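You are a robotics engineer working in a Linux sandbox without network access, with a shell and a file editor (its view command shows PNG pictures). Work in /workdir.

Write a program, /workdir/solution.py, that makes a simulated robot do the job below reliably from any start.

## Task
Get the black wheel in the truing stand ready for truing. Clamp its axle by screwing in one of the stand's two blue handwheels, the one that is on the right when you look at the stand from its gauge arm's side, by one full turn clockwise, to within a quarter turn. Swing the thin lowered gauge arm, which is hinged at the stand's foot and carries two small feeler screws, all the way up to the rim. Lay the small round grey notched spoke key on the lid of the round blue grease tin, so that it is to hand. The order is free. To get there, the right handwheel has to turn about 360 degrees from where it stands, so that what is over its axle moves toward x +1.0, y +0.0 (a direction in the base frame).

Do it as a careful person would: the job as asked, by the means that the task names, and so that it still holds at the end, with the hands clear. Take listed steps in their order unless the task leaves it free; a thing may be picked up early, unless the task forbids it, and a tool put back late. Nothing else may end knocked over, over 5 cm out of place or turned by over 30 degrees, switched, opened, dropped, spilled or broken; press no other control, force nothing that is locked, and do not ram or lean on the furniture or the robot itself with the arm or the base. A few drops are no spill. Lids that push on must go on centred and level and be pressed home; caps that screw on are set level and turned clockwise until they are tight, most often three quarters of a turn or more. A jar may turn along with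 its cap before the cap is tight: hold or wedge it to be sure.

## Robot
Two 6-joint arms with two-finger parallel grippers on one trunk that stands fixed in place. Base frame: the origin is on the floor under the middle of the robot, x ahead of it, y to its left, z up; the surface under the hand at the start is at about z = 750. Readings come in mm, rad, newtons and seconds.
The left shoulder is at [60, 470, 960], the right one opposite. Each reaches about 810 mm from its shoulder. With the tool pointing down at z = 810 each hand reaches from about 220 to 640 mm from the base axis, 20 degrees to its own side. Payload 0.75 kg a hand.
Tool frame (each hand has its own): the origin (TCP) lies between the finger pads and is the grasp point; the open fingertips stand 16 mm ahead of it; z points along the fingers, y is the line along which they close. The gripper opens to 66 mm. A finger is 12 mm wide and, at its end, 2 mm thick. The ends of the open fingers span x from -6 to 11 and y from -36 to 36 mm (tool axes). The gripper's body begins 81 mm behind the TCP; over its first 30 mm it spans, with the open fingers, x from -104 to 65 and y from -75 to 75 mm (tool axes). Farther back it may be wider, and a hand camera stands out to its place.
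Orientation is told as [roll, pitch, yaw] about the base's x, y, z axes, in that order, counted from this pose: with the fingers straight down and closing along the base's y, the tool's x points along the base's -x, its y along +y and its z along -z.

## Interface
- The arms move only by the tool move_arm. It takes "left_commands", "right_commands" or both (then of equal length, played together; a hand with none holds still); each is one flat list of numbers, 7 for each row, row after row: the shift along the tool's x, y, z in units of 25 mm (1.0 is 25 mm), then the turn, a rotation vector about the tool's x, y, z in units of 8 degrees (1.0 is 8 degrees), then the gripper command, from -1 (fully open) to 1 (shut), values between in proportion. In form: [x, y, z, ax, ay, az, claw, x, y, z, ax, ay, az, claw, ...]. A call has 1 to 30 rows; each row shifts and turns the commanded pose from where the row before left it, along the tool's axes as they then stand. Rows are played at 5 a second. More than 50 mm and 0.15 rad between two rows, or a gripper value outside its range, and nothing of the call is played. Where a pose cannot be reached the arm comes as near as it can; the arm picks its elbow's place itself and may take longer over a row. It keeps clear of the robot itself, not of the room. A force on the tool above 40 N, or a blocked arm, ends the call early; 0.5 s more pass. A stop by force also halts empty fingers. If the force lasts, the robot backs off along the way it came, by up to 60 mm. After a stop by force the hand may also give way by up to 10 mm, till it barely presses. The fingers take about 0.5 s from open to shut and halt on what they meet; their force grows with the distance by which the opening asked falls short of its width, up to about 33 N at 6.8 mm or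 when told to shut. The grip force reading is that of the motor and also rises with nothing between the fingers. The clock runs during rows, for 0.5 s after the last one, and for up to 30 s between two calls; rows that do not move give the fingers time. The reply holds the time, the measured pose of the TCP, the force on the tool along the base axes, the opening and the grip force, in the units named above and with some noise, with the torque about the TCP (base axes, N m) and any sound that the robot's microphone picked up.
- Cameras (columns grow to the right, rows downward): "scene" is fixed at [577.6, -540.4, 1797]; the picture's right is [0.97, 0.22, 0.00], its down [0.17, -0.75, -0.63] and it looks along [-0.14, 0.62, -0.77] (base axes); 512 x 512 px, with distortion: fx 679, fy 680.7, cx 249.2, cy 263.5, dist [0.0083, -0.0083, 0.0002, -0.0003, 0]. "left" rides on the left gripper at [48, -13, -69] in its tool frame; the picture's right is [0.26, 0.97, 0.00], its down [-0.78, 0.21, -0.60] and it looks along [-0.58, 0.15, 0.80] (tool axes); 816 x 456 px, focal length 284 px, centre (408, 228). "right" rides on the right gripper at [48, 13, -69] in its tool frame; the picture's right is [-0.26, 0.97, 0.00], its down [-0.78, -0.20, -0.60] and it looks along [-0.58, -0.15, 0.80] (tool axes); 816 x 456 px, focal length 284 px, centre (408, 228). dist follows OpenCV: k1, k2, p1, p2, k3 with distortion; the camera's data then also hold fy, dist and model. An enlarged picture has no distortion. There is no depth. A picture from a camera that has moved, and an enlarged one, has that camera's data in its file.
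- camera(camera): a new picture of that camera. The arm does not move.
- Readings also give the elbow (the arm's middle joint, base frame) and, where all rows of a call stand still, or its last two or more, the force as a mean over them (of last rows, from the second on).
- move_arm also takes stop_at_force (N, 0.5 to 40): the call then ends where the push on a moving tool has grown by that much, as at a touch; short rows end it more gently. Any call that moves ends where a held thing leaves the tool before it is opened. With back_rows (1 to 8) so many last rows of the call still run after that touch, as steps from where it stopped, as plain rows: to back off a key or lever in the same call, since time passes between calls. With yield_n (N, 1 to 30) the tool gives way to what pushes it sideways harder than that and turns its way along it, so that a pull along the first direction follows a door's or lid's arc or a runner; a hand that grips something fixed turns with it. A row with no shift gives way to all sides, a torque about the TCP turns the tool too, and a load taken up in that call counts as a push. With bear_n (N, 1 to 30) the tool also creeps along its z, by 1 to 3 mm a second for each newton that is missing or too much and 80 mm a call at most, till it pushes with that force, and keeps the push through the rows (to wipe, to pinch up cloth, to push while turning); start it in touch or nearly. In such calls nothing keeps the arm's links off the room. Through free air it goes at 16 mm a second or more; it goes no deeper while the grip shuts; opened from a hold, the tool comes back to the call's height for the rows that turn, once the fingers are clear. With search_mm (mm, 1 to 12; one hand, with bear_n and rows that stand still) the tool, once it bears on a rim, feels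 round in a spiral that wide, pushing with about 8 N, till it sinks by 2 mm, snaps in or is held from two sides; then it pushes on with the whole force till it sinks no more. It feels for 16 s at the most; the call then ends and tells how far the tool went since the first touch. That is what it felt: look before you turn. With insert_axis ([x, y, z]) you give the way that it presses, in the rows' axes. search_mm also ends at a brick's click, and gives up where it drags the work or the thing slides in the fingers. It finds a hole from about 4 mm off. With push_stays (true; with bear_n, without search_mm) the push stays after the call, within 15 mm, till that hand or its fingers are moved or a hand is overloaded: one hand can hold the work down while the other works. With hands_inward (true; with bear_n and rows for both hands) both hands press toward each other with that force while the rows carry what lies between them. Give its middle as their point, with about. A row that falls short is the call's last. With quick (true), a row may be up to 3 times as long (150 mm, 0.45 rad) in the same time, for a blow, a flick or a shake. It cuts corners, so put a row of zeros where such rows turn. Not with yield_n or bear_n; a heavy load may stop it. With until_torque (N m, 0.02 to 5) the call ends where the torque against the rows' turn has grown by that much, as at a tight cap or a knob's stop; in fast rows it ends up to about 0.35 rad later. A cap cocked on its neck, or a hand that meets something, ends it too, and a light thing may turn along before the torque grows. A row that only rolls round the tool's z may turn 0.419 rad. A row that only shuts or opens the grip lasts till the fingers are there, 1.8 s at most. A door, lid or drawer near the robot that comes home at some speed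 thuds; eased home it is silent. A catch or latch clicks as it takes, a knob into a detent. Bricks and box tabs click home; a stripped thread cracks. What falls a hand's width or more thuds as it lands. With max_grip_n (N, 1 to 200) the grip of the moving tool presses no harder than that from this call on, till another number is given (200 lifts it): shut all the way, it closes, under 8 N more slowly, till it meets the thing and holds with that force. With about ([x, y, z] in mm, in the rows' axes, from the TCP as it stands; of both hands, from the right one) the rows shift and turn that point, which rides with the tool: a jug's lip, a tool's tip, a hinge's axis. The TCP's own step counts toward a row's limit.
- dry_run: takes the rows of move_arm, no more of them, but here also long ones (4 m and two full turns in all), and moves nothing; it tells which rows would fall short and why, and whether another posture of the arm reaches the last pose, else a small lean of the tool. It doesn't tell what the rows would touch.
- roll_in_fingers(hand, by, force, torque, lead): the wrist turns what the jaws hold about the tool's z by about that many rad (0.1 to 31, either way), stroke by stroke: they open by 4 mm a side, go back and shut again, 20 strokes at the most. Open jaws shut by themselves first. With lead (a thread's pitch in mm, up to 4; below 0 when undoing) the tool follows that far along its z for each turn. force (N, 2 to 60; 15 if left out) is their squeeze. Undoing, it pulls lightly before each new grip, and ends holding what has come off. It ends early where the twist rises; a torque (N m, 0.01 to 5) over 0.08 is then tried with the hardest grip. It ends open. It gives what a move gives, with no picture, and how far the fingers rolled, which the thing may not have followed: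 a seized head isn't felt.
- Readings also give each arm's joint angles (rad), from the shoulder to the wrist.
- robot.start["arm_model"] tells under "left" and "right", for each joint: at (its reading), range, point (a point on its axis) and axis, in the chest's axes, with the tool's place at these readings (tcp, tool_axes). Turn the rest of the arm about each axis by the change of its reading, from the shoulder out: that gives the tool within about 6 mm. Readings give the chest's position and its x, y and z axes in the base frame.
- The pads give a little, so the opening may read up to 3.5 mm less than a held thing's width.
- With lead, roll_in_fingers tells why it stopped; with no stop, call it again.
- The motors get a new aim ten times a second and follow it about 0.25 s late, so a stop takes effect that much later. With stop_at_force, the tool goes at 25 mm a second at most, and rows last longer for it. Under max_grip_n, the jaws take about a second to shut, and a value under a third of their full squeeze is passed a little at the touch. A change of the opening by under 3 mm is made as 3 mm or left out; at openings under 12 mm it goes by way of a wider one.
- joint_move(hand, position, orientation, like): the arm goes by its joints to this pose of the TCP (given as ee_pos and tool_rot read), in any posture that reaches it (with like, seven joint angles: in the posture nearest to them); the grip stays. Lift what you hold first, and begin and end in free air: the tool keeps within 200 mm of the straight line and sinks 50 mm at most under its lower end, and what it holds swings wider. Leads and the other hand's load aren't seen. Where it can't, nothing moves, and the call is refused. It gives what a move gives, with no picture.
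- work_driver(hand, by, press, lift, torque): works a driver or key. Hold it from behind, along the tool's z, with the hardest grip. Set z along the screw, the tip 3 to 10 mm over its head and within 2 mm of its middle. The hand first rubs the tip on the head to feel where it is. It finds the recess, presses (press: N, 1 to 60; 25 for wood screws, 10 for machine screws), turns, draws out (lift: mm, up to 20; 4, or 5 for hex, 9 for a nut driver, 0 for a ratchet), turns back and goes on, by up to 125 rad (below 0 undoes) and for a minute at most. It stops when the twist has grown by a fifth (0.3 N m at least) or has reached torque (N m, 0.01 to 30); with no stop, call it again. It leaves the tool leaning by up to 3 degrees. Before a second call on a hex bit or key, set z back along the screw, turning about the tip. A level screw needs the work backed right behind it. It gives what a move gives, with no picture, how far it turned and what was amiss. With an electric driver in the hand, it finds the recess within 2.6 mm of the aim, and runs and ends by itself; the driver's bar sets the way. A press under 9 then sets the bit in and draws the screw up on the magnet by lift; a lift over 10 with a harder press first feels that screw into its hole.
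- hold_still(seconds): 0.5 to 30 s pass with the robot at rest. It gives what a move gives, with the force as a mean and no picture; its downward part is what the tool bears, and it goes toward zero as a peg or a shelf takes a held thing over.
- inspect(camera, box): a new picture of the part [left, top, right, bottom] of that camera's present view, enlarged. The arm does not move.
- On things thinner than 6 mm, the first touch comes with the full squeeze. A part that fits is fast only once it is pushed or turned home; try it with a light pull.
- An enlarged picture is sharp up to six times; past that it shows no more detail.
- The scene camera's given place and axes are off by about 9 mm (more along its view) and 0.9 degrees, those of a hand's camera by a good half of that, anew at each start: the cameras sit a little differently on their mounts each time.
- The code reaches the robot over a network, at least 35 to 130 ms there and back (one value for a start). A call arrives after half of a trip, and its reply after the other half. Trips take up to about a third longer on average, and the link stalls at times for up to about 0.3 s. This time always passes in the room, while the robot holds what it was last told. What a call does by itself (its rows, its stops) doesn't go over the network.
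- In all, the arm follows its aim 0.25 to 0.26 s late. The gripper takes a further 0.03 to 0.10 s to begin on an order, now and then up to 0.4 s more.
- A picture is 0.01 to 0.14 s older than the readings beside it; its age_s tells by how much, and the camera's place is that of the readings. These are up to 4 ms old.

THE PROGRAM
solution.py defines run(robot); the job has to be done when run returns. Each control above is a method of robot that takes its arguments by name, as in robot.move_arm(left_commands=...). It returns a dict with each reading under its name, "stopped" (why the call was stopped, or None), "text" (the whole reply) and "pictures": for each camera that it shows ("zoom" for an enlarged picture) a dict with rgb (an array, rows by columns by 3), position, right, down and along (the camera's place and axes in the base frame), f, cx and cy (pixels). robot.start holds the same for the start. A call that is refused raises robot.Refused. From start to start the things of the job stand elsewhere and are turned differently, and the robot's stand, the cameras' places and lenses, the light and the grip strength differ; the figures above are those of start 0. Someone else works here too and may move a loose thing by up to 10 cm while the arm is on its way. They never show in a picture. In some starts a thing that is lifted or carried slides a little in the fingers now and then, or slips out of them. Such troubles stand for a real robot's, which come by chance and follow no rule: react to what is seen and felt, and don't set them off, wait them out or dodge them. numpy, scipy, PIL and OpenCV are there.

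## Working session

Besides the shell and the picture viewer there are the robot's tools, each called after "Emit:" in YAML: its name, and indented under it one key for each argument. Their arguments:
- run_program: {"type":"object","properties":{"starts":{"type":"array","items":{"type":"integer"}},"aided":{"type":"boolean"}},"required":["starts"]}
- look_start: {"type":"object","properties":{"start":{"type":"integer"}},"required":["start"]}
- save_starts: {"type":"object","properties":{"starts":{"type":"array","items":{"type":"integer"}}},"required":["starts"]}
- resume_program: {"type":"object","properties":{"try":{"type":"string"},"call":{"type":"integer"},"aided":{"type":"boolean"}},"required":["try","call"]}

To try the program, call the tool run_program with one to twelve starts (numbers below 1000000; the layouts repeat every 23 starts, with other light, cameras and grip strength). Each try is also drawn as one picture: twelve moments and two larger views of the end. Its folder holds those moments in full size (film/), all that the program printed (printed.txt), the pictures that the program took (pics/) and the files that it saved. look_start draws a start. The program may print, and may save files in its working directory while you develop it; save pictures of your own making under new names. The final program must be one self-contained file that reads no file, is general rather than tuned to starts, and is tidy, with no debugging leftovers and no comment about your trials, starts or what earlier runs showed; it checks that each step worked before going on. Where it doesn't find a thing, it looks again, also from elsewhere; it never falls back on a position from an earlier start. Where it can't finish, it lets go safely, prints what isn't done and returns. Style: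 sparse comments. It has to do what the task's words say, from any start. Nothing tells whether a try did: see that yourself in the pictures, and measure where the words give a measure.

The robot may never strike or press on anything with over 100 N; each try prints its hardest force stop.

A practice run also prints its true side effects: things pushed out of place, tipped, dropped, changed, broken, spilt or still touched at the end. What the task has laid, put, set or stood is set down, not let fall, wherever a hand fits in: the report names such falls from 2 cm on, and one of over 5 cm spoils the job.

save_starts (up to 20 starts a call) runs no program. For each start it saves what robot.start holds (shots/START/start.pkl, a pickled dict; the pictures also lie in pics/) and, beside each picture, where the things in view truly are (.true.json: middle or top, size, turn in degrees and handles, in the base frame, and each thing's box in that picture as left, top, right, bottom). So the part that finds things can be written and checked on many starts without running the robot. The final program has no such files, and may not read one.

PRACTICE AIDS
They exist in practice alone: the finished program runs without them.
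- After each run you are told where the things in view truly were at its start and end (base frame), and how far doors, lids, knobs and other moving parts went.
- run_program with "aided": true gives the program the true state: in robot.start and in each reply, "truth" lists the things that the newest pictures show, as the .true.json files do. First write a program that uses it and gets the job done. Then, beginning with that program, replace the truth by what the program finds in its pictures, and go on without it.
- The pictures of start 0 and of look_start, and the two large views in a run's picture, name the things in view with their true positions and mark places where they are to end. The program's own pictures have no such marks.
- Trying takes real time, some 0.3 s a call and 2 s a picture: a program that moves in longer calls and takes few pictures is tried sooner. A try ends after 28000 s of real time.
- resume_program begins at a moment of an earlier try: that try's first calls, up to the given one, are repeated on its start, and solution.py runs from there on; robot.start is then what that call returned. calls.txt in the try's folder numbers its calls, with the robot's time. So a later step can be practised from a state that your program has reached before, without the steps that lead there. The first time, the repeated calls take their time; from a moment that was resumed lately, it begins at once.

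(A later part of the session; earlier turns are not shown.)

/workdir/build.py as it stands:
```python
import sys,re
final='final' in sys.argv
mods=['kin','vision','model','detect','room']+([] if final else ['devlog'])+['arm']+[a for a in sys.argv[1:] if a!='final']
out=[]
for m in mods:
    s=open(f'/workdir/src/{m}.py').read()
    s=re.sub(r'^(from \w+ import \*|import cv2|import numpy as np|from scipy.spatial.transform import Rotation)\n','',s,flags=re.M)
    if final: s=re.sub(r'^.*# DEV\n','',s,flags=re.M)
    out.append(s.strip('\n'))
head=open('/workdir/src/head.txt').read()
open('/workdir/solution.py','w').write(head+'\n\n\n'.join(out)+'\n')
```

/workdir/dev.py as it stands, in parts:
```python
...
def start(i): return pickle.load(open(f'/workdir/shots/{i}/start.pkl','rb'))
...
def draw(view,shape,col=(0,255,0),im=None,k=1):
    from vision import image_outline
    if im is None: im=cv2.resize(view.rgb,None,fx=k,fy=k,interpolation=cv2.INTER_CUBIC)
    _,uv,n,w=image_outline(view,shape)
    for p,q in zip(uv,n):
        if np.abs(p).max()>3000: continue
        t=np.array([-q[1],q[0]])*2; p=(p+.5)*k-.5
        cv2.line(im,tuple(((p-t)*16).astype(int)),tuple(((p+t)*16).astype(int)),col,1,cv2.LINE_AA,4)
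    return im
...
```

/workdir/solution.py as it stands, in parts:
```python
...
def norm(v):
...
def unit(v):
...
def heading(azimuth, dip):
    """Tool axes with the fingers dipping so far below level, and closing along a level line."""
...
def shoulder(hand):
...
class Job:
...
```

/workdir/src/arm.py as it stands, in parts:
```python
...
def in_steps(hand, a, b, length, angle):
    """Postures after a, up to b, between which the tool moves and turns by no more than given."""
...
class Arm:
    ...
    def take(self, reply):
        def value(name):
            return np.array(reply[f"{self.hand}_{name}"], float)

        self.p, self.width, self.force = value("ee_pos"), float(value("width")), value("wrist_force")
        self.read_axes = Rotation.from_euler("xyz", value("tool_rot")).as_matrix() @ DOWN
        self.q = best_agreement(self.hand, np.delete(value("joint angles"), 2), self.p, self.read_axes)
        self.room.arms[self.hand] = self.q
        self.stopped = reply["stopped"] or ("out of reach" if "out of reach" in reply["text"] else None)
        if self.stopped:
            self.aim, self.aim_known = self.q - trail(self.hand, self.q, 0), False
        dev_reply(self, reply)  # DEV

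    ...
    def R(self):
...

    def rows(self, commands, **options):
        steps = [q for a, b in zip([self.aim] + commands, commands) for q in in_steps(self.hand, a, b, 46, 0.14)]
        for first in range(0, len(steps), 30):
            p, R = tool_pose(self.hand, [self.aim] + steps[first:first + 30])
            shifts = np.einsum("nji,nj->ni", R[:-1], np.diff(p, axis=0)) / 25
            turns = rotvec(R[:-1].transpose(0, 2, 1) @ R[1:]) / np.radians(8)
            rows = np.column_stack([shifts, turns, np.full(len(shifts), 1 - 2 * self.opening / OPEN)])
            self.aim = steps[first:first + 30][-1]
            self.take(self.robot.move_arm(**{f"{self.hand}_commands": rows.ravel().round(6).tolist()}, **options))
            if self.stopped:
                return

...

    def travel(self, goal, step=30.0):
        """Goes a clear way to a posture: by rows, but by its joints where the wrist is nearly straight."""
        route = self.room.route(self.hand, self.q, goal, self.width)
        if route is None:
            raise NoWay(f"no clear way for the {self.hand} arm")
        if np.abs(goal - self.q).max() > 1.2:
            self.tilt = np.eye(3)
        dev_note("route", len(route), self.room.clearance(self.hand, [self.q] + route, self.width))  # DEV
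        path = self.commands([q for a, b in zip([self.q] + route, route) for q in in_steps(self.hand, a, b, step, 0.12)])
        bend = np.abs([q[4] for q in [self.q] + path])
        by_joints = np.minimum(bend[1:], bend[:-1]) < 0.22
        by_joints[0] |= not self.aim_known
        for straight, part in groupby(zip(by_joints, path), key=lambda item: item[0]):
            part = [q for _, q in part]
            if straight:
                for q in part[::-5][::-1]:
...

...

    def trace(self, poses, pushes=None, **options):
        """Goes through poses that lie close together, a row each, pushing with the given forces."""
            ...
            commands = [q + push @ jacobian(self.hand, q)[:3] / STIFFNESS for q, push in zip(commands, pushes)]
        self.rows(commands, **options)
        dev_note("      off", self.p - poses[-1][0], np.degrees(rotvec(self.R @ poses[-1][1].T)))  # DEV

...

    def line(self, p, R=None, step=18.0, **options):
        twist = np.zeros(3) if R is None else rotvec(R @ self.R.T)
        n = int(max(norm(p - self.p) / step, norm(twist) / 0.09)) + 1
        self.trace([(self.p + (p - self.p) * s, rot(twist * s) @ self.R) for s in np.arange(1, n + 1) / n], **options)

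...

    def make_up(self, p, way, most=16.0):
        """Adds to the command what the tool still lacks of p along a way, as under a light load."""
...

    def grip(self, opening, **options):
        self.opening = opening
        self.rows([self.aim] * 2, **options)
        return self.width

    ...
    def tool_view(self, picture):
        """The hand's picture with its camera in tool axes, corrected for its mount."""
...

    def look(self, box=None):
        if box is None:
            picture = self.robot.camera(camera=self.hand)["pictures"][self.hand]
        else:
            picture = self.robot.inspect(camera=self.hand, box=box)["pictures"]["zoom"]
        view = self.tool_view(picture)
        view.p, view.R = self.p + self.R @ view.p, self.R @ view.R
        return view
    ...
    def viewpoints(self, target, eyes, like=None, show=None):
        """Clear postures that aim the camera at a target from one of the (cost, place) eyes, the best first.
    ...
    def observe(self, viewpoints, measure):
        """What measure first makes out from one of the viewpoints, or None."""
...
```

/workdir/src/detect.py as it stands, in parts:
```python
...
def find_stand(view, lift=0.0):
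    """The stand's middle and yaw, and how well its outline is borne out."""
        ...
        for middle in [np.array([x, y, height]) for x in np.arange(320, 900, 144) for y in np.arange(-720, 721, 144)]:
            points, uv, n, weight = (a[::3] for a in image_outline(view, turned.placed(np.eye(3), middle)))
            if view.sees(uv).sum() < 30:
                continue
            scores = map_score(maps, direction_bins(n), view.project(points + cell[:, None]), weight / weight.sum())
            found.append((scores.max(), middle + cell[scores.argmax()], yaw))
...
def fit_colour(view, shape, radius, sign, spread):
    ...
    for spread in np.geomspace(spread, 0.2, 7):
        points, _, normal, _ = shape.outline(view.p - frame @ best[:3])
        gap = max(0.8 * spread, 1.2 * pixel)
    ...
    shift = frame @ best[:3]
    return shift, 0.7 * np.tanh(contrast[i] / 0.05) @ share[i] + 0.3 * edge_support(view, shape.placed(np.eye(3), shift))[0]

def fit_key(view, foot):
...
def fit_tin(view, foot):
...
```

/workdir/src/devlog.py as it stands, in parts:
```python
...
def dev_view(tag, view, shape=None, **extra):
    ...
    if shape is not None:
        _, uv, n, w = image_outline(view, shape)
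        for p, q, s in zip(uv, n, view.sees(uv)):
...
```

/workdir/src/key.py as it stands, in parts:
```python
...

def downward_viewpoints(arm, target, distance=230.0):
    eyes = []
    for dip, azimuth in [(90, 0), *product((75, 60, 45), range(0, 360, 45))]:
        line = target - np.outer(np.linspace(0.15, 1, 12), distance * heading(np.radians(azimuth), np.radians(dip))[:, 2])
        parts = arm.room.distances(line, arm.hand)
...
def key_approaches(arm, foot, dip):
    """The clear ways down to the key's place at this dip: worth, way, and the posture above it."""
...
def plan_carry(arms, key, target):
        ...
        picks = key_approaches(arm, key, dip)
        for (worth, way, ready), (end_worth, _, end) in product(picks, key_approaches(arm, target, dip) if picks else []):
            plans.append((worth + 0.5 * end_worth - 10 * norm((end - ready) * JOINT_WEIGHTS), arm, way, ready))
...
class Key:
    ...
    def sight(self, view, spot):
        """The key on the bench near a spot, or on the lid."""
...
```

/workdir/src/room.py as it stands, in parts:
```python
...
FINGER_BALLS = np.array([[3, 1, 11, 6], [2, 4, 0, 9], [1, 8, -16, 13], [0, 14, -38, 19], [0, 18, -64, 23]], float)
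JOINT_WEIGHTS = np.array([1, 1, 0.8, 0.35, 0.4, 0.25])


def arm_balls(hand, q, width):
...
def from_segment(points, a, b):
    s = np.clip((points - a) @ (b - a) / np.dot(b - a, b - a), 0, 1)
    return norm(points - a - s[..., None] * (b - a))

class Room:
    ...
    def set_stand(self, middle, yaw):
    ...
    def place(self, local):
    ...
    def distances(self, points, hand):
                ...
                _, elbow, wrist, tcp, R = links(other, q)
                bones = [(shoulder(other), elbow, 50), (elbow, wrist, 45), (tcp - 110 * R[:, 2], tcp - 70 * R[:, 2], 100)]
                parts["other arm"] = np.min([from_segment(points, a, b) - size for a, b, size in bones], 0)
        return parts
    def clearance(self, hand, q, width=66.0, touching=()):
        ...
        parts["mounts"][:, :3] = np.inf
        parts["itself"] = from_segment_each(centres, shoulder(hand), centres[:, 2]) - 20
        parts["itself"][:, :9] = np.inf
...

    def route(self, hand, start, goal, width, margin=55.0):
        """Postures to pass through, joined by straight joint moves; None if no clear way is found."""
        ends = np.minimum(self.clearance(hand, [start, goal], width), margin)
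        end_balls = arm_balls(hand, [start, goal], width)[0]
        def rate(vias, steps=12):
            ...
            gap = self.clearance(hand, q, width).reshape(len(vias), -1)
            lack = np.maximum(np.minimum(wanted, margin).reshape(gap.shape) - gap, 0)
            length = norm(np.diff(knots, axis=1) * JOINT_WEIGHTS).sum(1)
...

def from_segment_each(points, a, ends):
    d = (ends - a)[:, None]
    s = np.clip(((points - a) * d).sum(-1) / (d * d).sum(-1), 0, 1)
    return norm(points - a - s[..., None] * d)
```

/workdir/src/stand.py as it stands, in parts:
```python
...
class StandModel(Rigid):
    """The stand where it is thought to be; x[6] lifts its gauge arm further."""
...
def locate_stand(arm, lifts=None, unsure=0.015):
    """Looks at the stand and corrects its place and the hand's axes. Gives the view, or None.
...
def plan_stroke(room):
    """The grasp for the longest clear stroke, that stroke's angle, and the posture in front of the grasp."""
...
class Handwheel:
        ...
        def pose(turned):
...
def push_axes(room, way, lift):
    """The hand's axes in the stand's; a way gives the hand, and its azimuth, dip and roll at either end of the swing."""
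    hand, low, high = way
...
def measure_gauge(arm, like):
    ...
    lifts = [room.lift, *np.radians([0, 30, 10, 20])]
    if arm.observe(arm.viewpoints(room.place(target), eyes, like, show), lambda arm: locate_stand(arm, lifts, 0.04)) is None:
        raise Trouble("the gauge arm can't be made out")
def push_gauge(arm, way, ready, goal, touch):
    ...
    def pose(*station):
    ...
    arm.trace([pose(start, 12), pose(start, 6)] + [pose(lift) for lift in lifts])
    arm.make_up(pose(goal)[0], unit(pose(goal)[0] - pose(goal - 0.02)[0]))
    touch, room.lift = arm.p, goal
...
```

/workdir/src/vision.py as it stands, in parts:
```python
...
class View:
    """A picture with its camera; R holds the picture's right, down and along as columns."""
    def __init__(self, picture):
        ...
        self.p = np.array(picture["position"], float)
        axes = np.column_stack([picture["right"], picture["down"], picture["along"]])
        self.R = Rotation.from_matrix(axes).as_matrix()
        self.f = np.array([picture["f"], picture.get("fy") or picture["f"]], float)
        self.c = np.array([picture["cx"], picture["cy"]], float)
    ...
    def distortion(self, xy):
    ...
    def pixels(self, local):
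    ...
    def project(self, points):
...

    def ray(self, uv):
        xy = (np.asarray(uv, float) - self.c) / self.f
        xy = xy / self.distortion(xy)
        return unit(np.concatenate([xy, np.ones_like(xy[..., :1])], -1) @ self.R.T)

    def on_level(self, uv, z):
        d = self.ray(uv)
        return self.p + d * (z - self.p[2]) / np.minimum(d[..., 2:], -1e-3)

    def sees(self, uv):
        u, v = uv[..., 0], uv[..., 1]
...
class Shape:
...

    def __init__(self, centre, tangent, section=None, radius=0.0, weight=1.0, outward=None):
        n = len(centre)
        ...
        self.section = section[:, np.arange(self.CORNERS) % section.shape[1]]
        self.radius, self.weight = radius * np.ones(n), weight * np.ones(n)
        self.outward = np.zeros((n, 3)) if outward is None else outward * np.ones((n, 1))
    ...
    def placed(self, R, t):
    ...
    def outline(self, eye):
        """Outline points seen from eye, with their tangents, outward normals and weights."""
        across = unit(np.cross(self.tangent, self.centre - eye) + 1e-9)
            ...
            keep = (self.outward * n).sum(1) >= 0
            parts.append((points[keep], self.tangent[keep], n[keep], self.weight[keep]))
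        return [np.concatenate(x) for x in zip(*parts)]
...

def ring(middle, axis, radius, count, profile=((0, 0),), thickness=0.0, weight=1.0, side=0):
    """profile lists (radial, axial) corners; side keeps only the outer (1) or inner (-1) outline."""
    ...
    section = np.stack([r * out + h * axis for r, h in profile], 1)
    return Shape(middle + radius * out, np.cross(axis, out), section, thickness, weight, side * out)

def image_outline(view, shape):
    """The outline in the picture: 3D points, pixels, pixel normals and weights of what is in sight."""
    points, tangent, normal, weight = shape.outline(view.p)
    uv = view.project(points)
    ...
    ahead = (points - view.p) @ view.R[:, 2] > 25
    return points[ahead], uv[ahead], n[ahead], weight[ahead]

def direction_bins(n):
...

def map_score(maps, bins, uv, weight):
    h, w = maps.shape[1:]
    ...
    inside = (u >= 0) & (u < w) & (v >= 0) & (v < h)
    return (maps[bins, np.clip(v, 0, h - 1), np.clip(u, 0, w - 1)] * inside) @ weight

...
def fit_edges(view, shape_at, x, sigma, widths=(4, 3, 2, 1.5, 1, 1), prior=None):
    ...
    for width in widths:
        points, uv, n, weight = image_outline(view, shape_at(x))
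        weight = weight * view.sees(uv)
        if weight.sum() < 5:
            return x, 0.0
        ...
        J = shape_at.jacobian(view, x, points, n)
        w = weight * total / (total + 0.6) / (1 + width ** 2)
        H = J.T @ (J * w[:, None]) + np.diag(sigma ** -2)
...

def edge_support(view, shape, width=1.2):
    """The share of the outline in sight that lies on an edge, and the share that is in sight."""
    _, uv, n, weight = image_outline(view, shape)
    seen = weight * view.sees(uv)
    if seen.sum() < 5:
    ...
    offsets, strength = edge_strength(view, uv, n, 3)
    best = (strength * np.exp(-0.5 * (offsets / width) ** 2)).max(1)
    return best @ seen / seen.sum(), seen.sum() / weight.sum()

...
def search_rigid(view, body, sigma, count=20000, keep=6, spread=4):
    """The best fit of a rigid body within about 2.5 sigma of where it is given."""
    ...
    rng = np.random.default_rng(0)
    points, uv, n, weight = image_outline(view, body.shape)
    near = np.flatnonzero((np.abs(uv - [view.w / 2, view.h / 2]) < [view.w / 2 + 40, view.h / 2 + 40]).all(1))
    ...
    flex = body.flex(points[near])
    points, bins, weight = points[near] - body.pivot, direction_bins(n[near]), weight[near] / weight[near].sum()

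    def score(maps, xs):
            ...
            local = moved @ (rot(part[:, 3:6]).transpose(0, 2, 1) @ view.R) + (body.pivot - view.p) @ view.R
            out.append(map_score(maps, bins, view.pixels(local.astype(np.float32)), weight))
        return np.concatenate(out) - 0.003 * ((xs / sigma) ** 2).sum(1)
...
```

```bash
cd /workdir && cp solution.py /tmp/b/before_tidy.py && python3 - <<'E'
def sub(f,*pairs):
    s=open(f).read()
    for a,b in pairs:
        assert s.count(a)==1,(f,a,s.count(a))
        s=s.replace(a,b)
    open(f,'w').write(s)
sub('src/vision.py',
('''    def on_level(self, uv, z):
        d = self.ray(uv)
        return self.p + d * (z - self.p[2]) / np.minimum(d[..., 2:], -1e-3)

''',''),
('''    def ray(self, uv):
        xy = (np.asarray(uv, float) - self.c) / self.f
        xy = xy / self.distortion(xy)
        return unit(np.concatenate([xy, np.ones_like(xy[..., :1])], -1) @ self.R.T)

''',''),
('''        axes = np.column_stack([picture["right"], picture["down"], picture["along"]])
        self.R = Rotation.from_matrix(axes).as_matrix()
''','''        frame = np.column_stack([picture["right"], picture["down"], picture["along"]])
        self.R = Rotation.from_matrix(frame).as_matrix()
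'''),
('radius=0.0, weight=1.0, outward=None','radius=0.0, outward=None'),
('self.radius, self.weight = radius * np.ones(n), weight * np.ones(n)','self.radius = radius * np.ones(n)'),
('with their tangents, outward normals and weights.','with their tangents and outward normals.'),
('n[keep], self.weight[keep]))','n[keep]))'),
('thickness=0.0, weight=1.0, side=0','thickness=0.0, side=0'),
('section, thickness, weight, side * out','section, thickness, side * out'),
('''3D points, pixels, pixel normals and weights of what is in sight."""
    points, tangent, normal, weight = shape''','''3D points, pixels and pixel normals of what lies before the camera."""
    points, tangent, normal = shape'''),
('n[ahead], weight[ahead]','n[ahead]'),
('def map_score(maps, bins, uv, weight):','def map_score(maps, bins, uv):'),
('* inside) @ weight','* inside).mean(-1, dtype=float)'),
('''        points, uv, n, weight = image_outline(view, shape_at(x))
        weight = weight * view.sees(uv)
        if weight.sum() < 5:''','''        points, uv, n = image_outline(view, shape_at(x))
        seen = view.sees(uv)
        if seen.sum() < 5:'''),
('w = weight * total','w = seen * total'),
('def edge_support(view, shape, width=1.2):','def edge_support(view, shape):'),
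('''    _, uv, n, weight = image_outline(view, shape)
    seen = weight * view.sees(uv)''','''    _, uv, n = image_outline(view, shape)
    seen = view.sees(uv)'''),
('''    best = (strength * np.exp(-0.5 * (offsets / width) ** 2)).max(1)
    return best @ seen / seen.sum(), seen.sum() / weight.sum()''','''    best = (strength * np.exp(-0.5 * (offsets / 1.2) ** 2)).max(1)
    return best[seen].mean(), seen.mean()'''),
('points, uv, n, weight = image_outline(view, body.shape)','points, uv, n = image_outline(view, body.shape)'),
('points, bins, weight = points[near] - body.pivot, direction_bins(n[near]), weight[near] / weight[near].sum()','points, bins = points[near] - body.pivot, direction_bins(n[near])'),
('view.pixels(local.astype(np.float32)), weight))','view.pixels(local.astype(np.float32))))'),
)
sub('src/detect.py',
('points, uv, n, weight = (a[::3]','points, uv, n = (a[::3]'),
('view.project(points + cell[:, None]), weight / weight.sum())','view.project(points + cell[:, None]))'),
('points, _, normal, _ = shape.outline','points, _, normal = shape.outline'),
('''    return shift, 0.7 * np.tanh(contrast[i] / 0.05) @ share[i] + 0.3 * edge_support(view, shape.placed(np.eye(3), shift))[0]''',
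'''    edges = edge_support(view, shape.placed(np.eye(3), shift))[0]
    return shift, 0.7 * np.tanh(contrast[i] / 0.05) @ share[i] + 0.3 * edges'''),
)
sub('src/devlog.py',('_, uv, n, w = image_outline','_, uv, n = image_outline'))
sub('dev.py',('_,uv,n,w=image_outline(view,shape)','_,uv,n=image_outline(view,shape)'))
sub('src/room.py',
('''                bones = [(shoulder(other), elbow, 50), (elbow, wrist, 45), (tcp - 110 * R[:, 2], tcp - 70 * R[:, 2], 100)]
''','''                gripper = tcp - 110 * R[:, 2], tcp - 70 * R[:, 2], 100
                bones = [(shoulder(other), elbow, 50), (elbow, wrist, 45), gripper]
'''),
('''def route(self, hand, start, goal, width, margin=55.0):''','''def route(self, hand, start, goal, width):'''),
('[start, goal], width), margin)','[start, goal], width), ROUTE_MARGIN)'),
('np.minimum(wanted, margin)','np.minimum(wanted, ROUTE_MARGIN)'),
('''JOINT_WEIGHTS = np.array([1, 1, 0.8, 0.35, 0.4, 0.25])
''','''JOINT_WEIGHTS = np.array([1, 1, 0.8, 0.35, 0.4, 0.25])
ROUTE_MARGIN = 55.0
'''),
('''

def from_segment_each(points, a, ends):
    d = (ends - a)[:, None]
    s = np.clip(((points - a) * d).sum(-1) / (d * d).sum(-1), 0, 1)
    return norm(points - a - s[..., None] * d)
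''',''),
('''    s = np.clip((points - a) @ (b - a) / np.dot(b - a, b - a), 0, 1)
''','''    s = np.clip(((points - a) * (b - a)).sum(-1) / norm(b - a) ** 2, 0, 1)
'''),
('from_segment_each(centres, shoulder(hand), centres[:, 2])','from_segment(centres, shoulder(hand), centres[:, 2:3])'),
)
sub('src/arm.py',
('''        self.p, self.width, self.force = value("ee_pos"), float(value("width")), value("wrist_force")
''','''        self.p, self.width = value("ee_pos"), float(value("width"))
        self.force = value("wrist_force")  # DEV
'''),
('def rows(self, commands, **options):','def rows(self, commands):'),
('.tolist()}, **options))','.tolist()}))'),
('def trace(self, poses, pushes=None, **options):','def trace(self, poses, pushes=None):'),
('self.rows(commands, **options)','self.rows(commands)'),
('step=18.0, **options):','step=18.0):'),
('/ n], **options)','/ n])'),
('def grip(self, opening, **options):','def grip(self, opening):'),
('self.rows([self.aim] * 2, **options)','self.rows([self.aim] * 2)'),
('def travel(self, goal, step=30.0):','def travel(self, goal):'),
('in_steps(self.hand, a, b, step, 0.12)','in_steps(self.hand, a, b, 30, 0.12)'),
('def make_up(self, p, way, most=16.0):','def make_up(self, p, way, most):'),
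('''    def look(self, box=None):
        if box is None:
            picture = self.robot.camera(camera=self.hand)["pictures"][self.hand]
        else:
            picture = self.robot.inspect(camera=self.hand, box=box)["pictures"]["zoom"]
        view = self.tool_view(picture)
''','''    def look(self):
        view = self.tool_view(self.robot.camera(camera=self.hand)["pictures"][self.hand])
'''),
)
sub('src/stand.py',
('unit(pose(goal)[0] - pose(goal - 0.02)[0]))','unit(pose(goal)[0] - pose(goal - 0.02)[0]), most=16)'),
('''"""The hand's axes in the stand's; a way gives the hand, and its azimuth, dip and roll at either end of the swing."""''',
 '''"""The hand's axes in the stand's. A way is a hand with its azimuth, dip and roll at either end of the swing."""'''),
('''    if arm.observe(arm.viewpoints(room.place(target), eyes, like, show), lambda arm: locate_stand(arm, lifts, 0.04)) is None:''',
'''    viewpoints = arm.viewpoints(room.place(target), eyes, like, show)
    if arm.observe(viewpoints, lambda arm: locate_stand(arm, lifts, 0.04)) is None:'''),
)
sub('src/key.py',
('def downward_viewpoints(arm, target, distance=230.0):','def downward_viewpoints(arm, target):'),
('distance * heading(np.radians(azimuth)','230 * heading(np.radians(azimuth)'),
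('''        for (worth, way, ready), (end_worth, _, end) in product(picks, key_approaches(arm, target, dip) if picks else []):''',
'''        ends = key_approaches(arm, target, dip) if picks else []
        for (worth, way, ready), (end_worth, _, end) in product(picks, ends):'''),
)
s=open('build.py').read()
s=s.replace("    out.append(s.strip('\\n'))","    out.append((f'# --- {titles[m]} ---\\n\\n' if m in titles else '')+s.strip('\\n'))")
s=s.replace("out=[]\n","out=[]\ntitles=dict(kin='Kinematics',vision='Fitting shapes to pictures',model='Shapes of the things (mm)',detect='Finding the things',room='Keeping clear',arm='Moving an arm',stand='Handwheel and gauge arm',key='Spoke key',main='The job')\n",1)
open('build.py','w').write(s)
E
python3 build.py stand key main final && python3 lint.py; wc -l solution.py
cat > t32.py <<'E'
import importlib.util,pickle,glob,numpy as np,cv2
def load(f,n):
    s=importlib.util.spec_from_file_location(n,f); m=importlib.util.module_from_spec(s); s.loader.exec_module(m); return m
A,B=load('/tmp/b/before_tidy.py','a'),load('/workdir/solution.py','b')
class Fake:
    def __init__(s,st): s.start=st
def lv(M,f):
    d,e=pickle.load(open(f,'rb'))
    v=M.View(dict(rgb=cv2.imdecode(d['rgb'],1),position=d['p'],right=d['R'][:,0],down=d['R'][:,1],along=d['R'][:,2],f=d['f'][0],fy=d['f'][1],cx=d['c'][0],cy=d['c'][1],dist=d['k']))
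    v.free=np.unpackbits(d['free'])[:v.h*v.w].reshape(v.h,v.w).astype(bool); return v,e
for i in (0,18):
    st=pickle.load(open(f'shots/{i}/start.pkl','rb')); st.setdefault('stopped',None); out=[]
    for M in (A,B):
        m,y,s=M.find_stand(M.View(st['pictures']['scene'])); j=M.Job(Fake(st)); j.room.set_stand(m,y)
        g,a,ready=M.plan_stroke(j.room); route=j.room.route('right',j.arms['right'].q,ready,66)
        o=[m,y,s,j.arms['left'].mount,ready,np.ravel(route)]
        for f in sorted(glob.glob(f'runs/028_start{46+i}/v*.pkl'))[::5]:
            v,e=lv(M,f)
            if 'key' in f: o+=M.fit_key(v,e['foot']+2)
            if 'tin' in f: o+=M.fit_tin(v,e['foot']+2)
            if 'stand' in f:
                j.room.set_stand(e['middle'],e['yaw']); o+=M.search_rigid(v,M.StandModel(j.room,e['lift'],e['tcp']),[5]*3+[.025]*3+[.015])
        out.append(np.hstack(o))
    print(i,len(out[0]),np.abs(out[0]-out[1]).max())
E
python3 t32.py
```

```text
undefined set()
long lines []
dev words []
comments ['# --- Kinematics ---', '# --- Fitting shapes to pictures ---', '# --- Shapes of the things (mm) ---', "# The stand's axes start at the wheel's middle: x away from the gauge arm, y along the axle to the left.", '# --- Finding the things ---', '# --- Keeping clear ---', '# Straight over the shoulder the wrist cannot be led by rows.', '# --- Moving an arm ---', '# --- Handwheel and gauge arm ---', '# The lobes look alike, so the strokes stay short till the gain is known.', '# --- Spoke key ---', '# --- The job ---']
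1557 solution.py
0 87 2.220446049250313e-16
18 79 1.1102230246251565e-16
```

```bash
cd /workdir; rm -rf src_bak3; cp -r src src_bak3; python3 build.py stand key main
```

```text
(no output)
```

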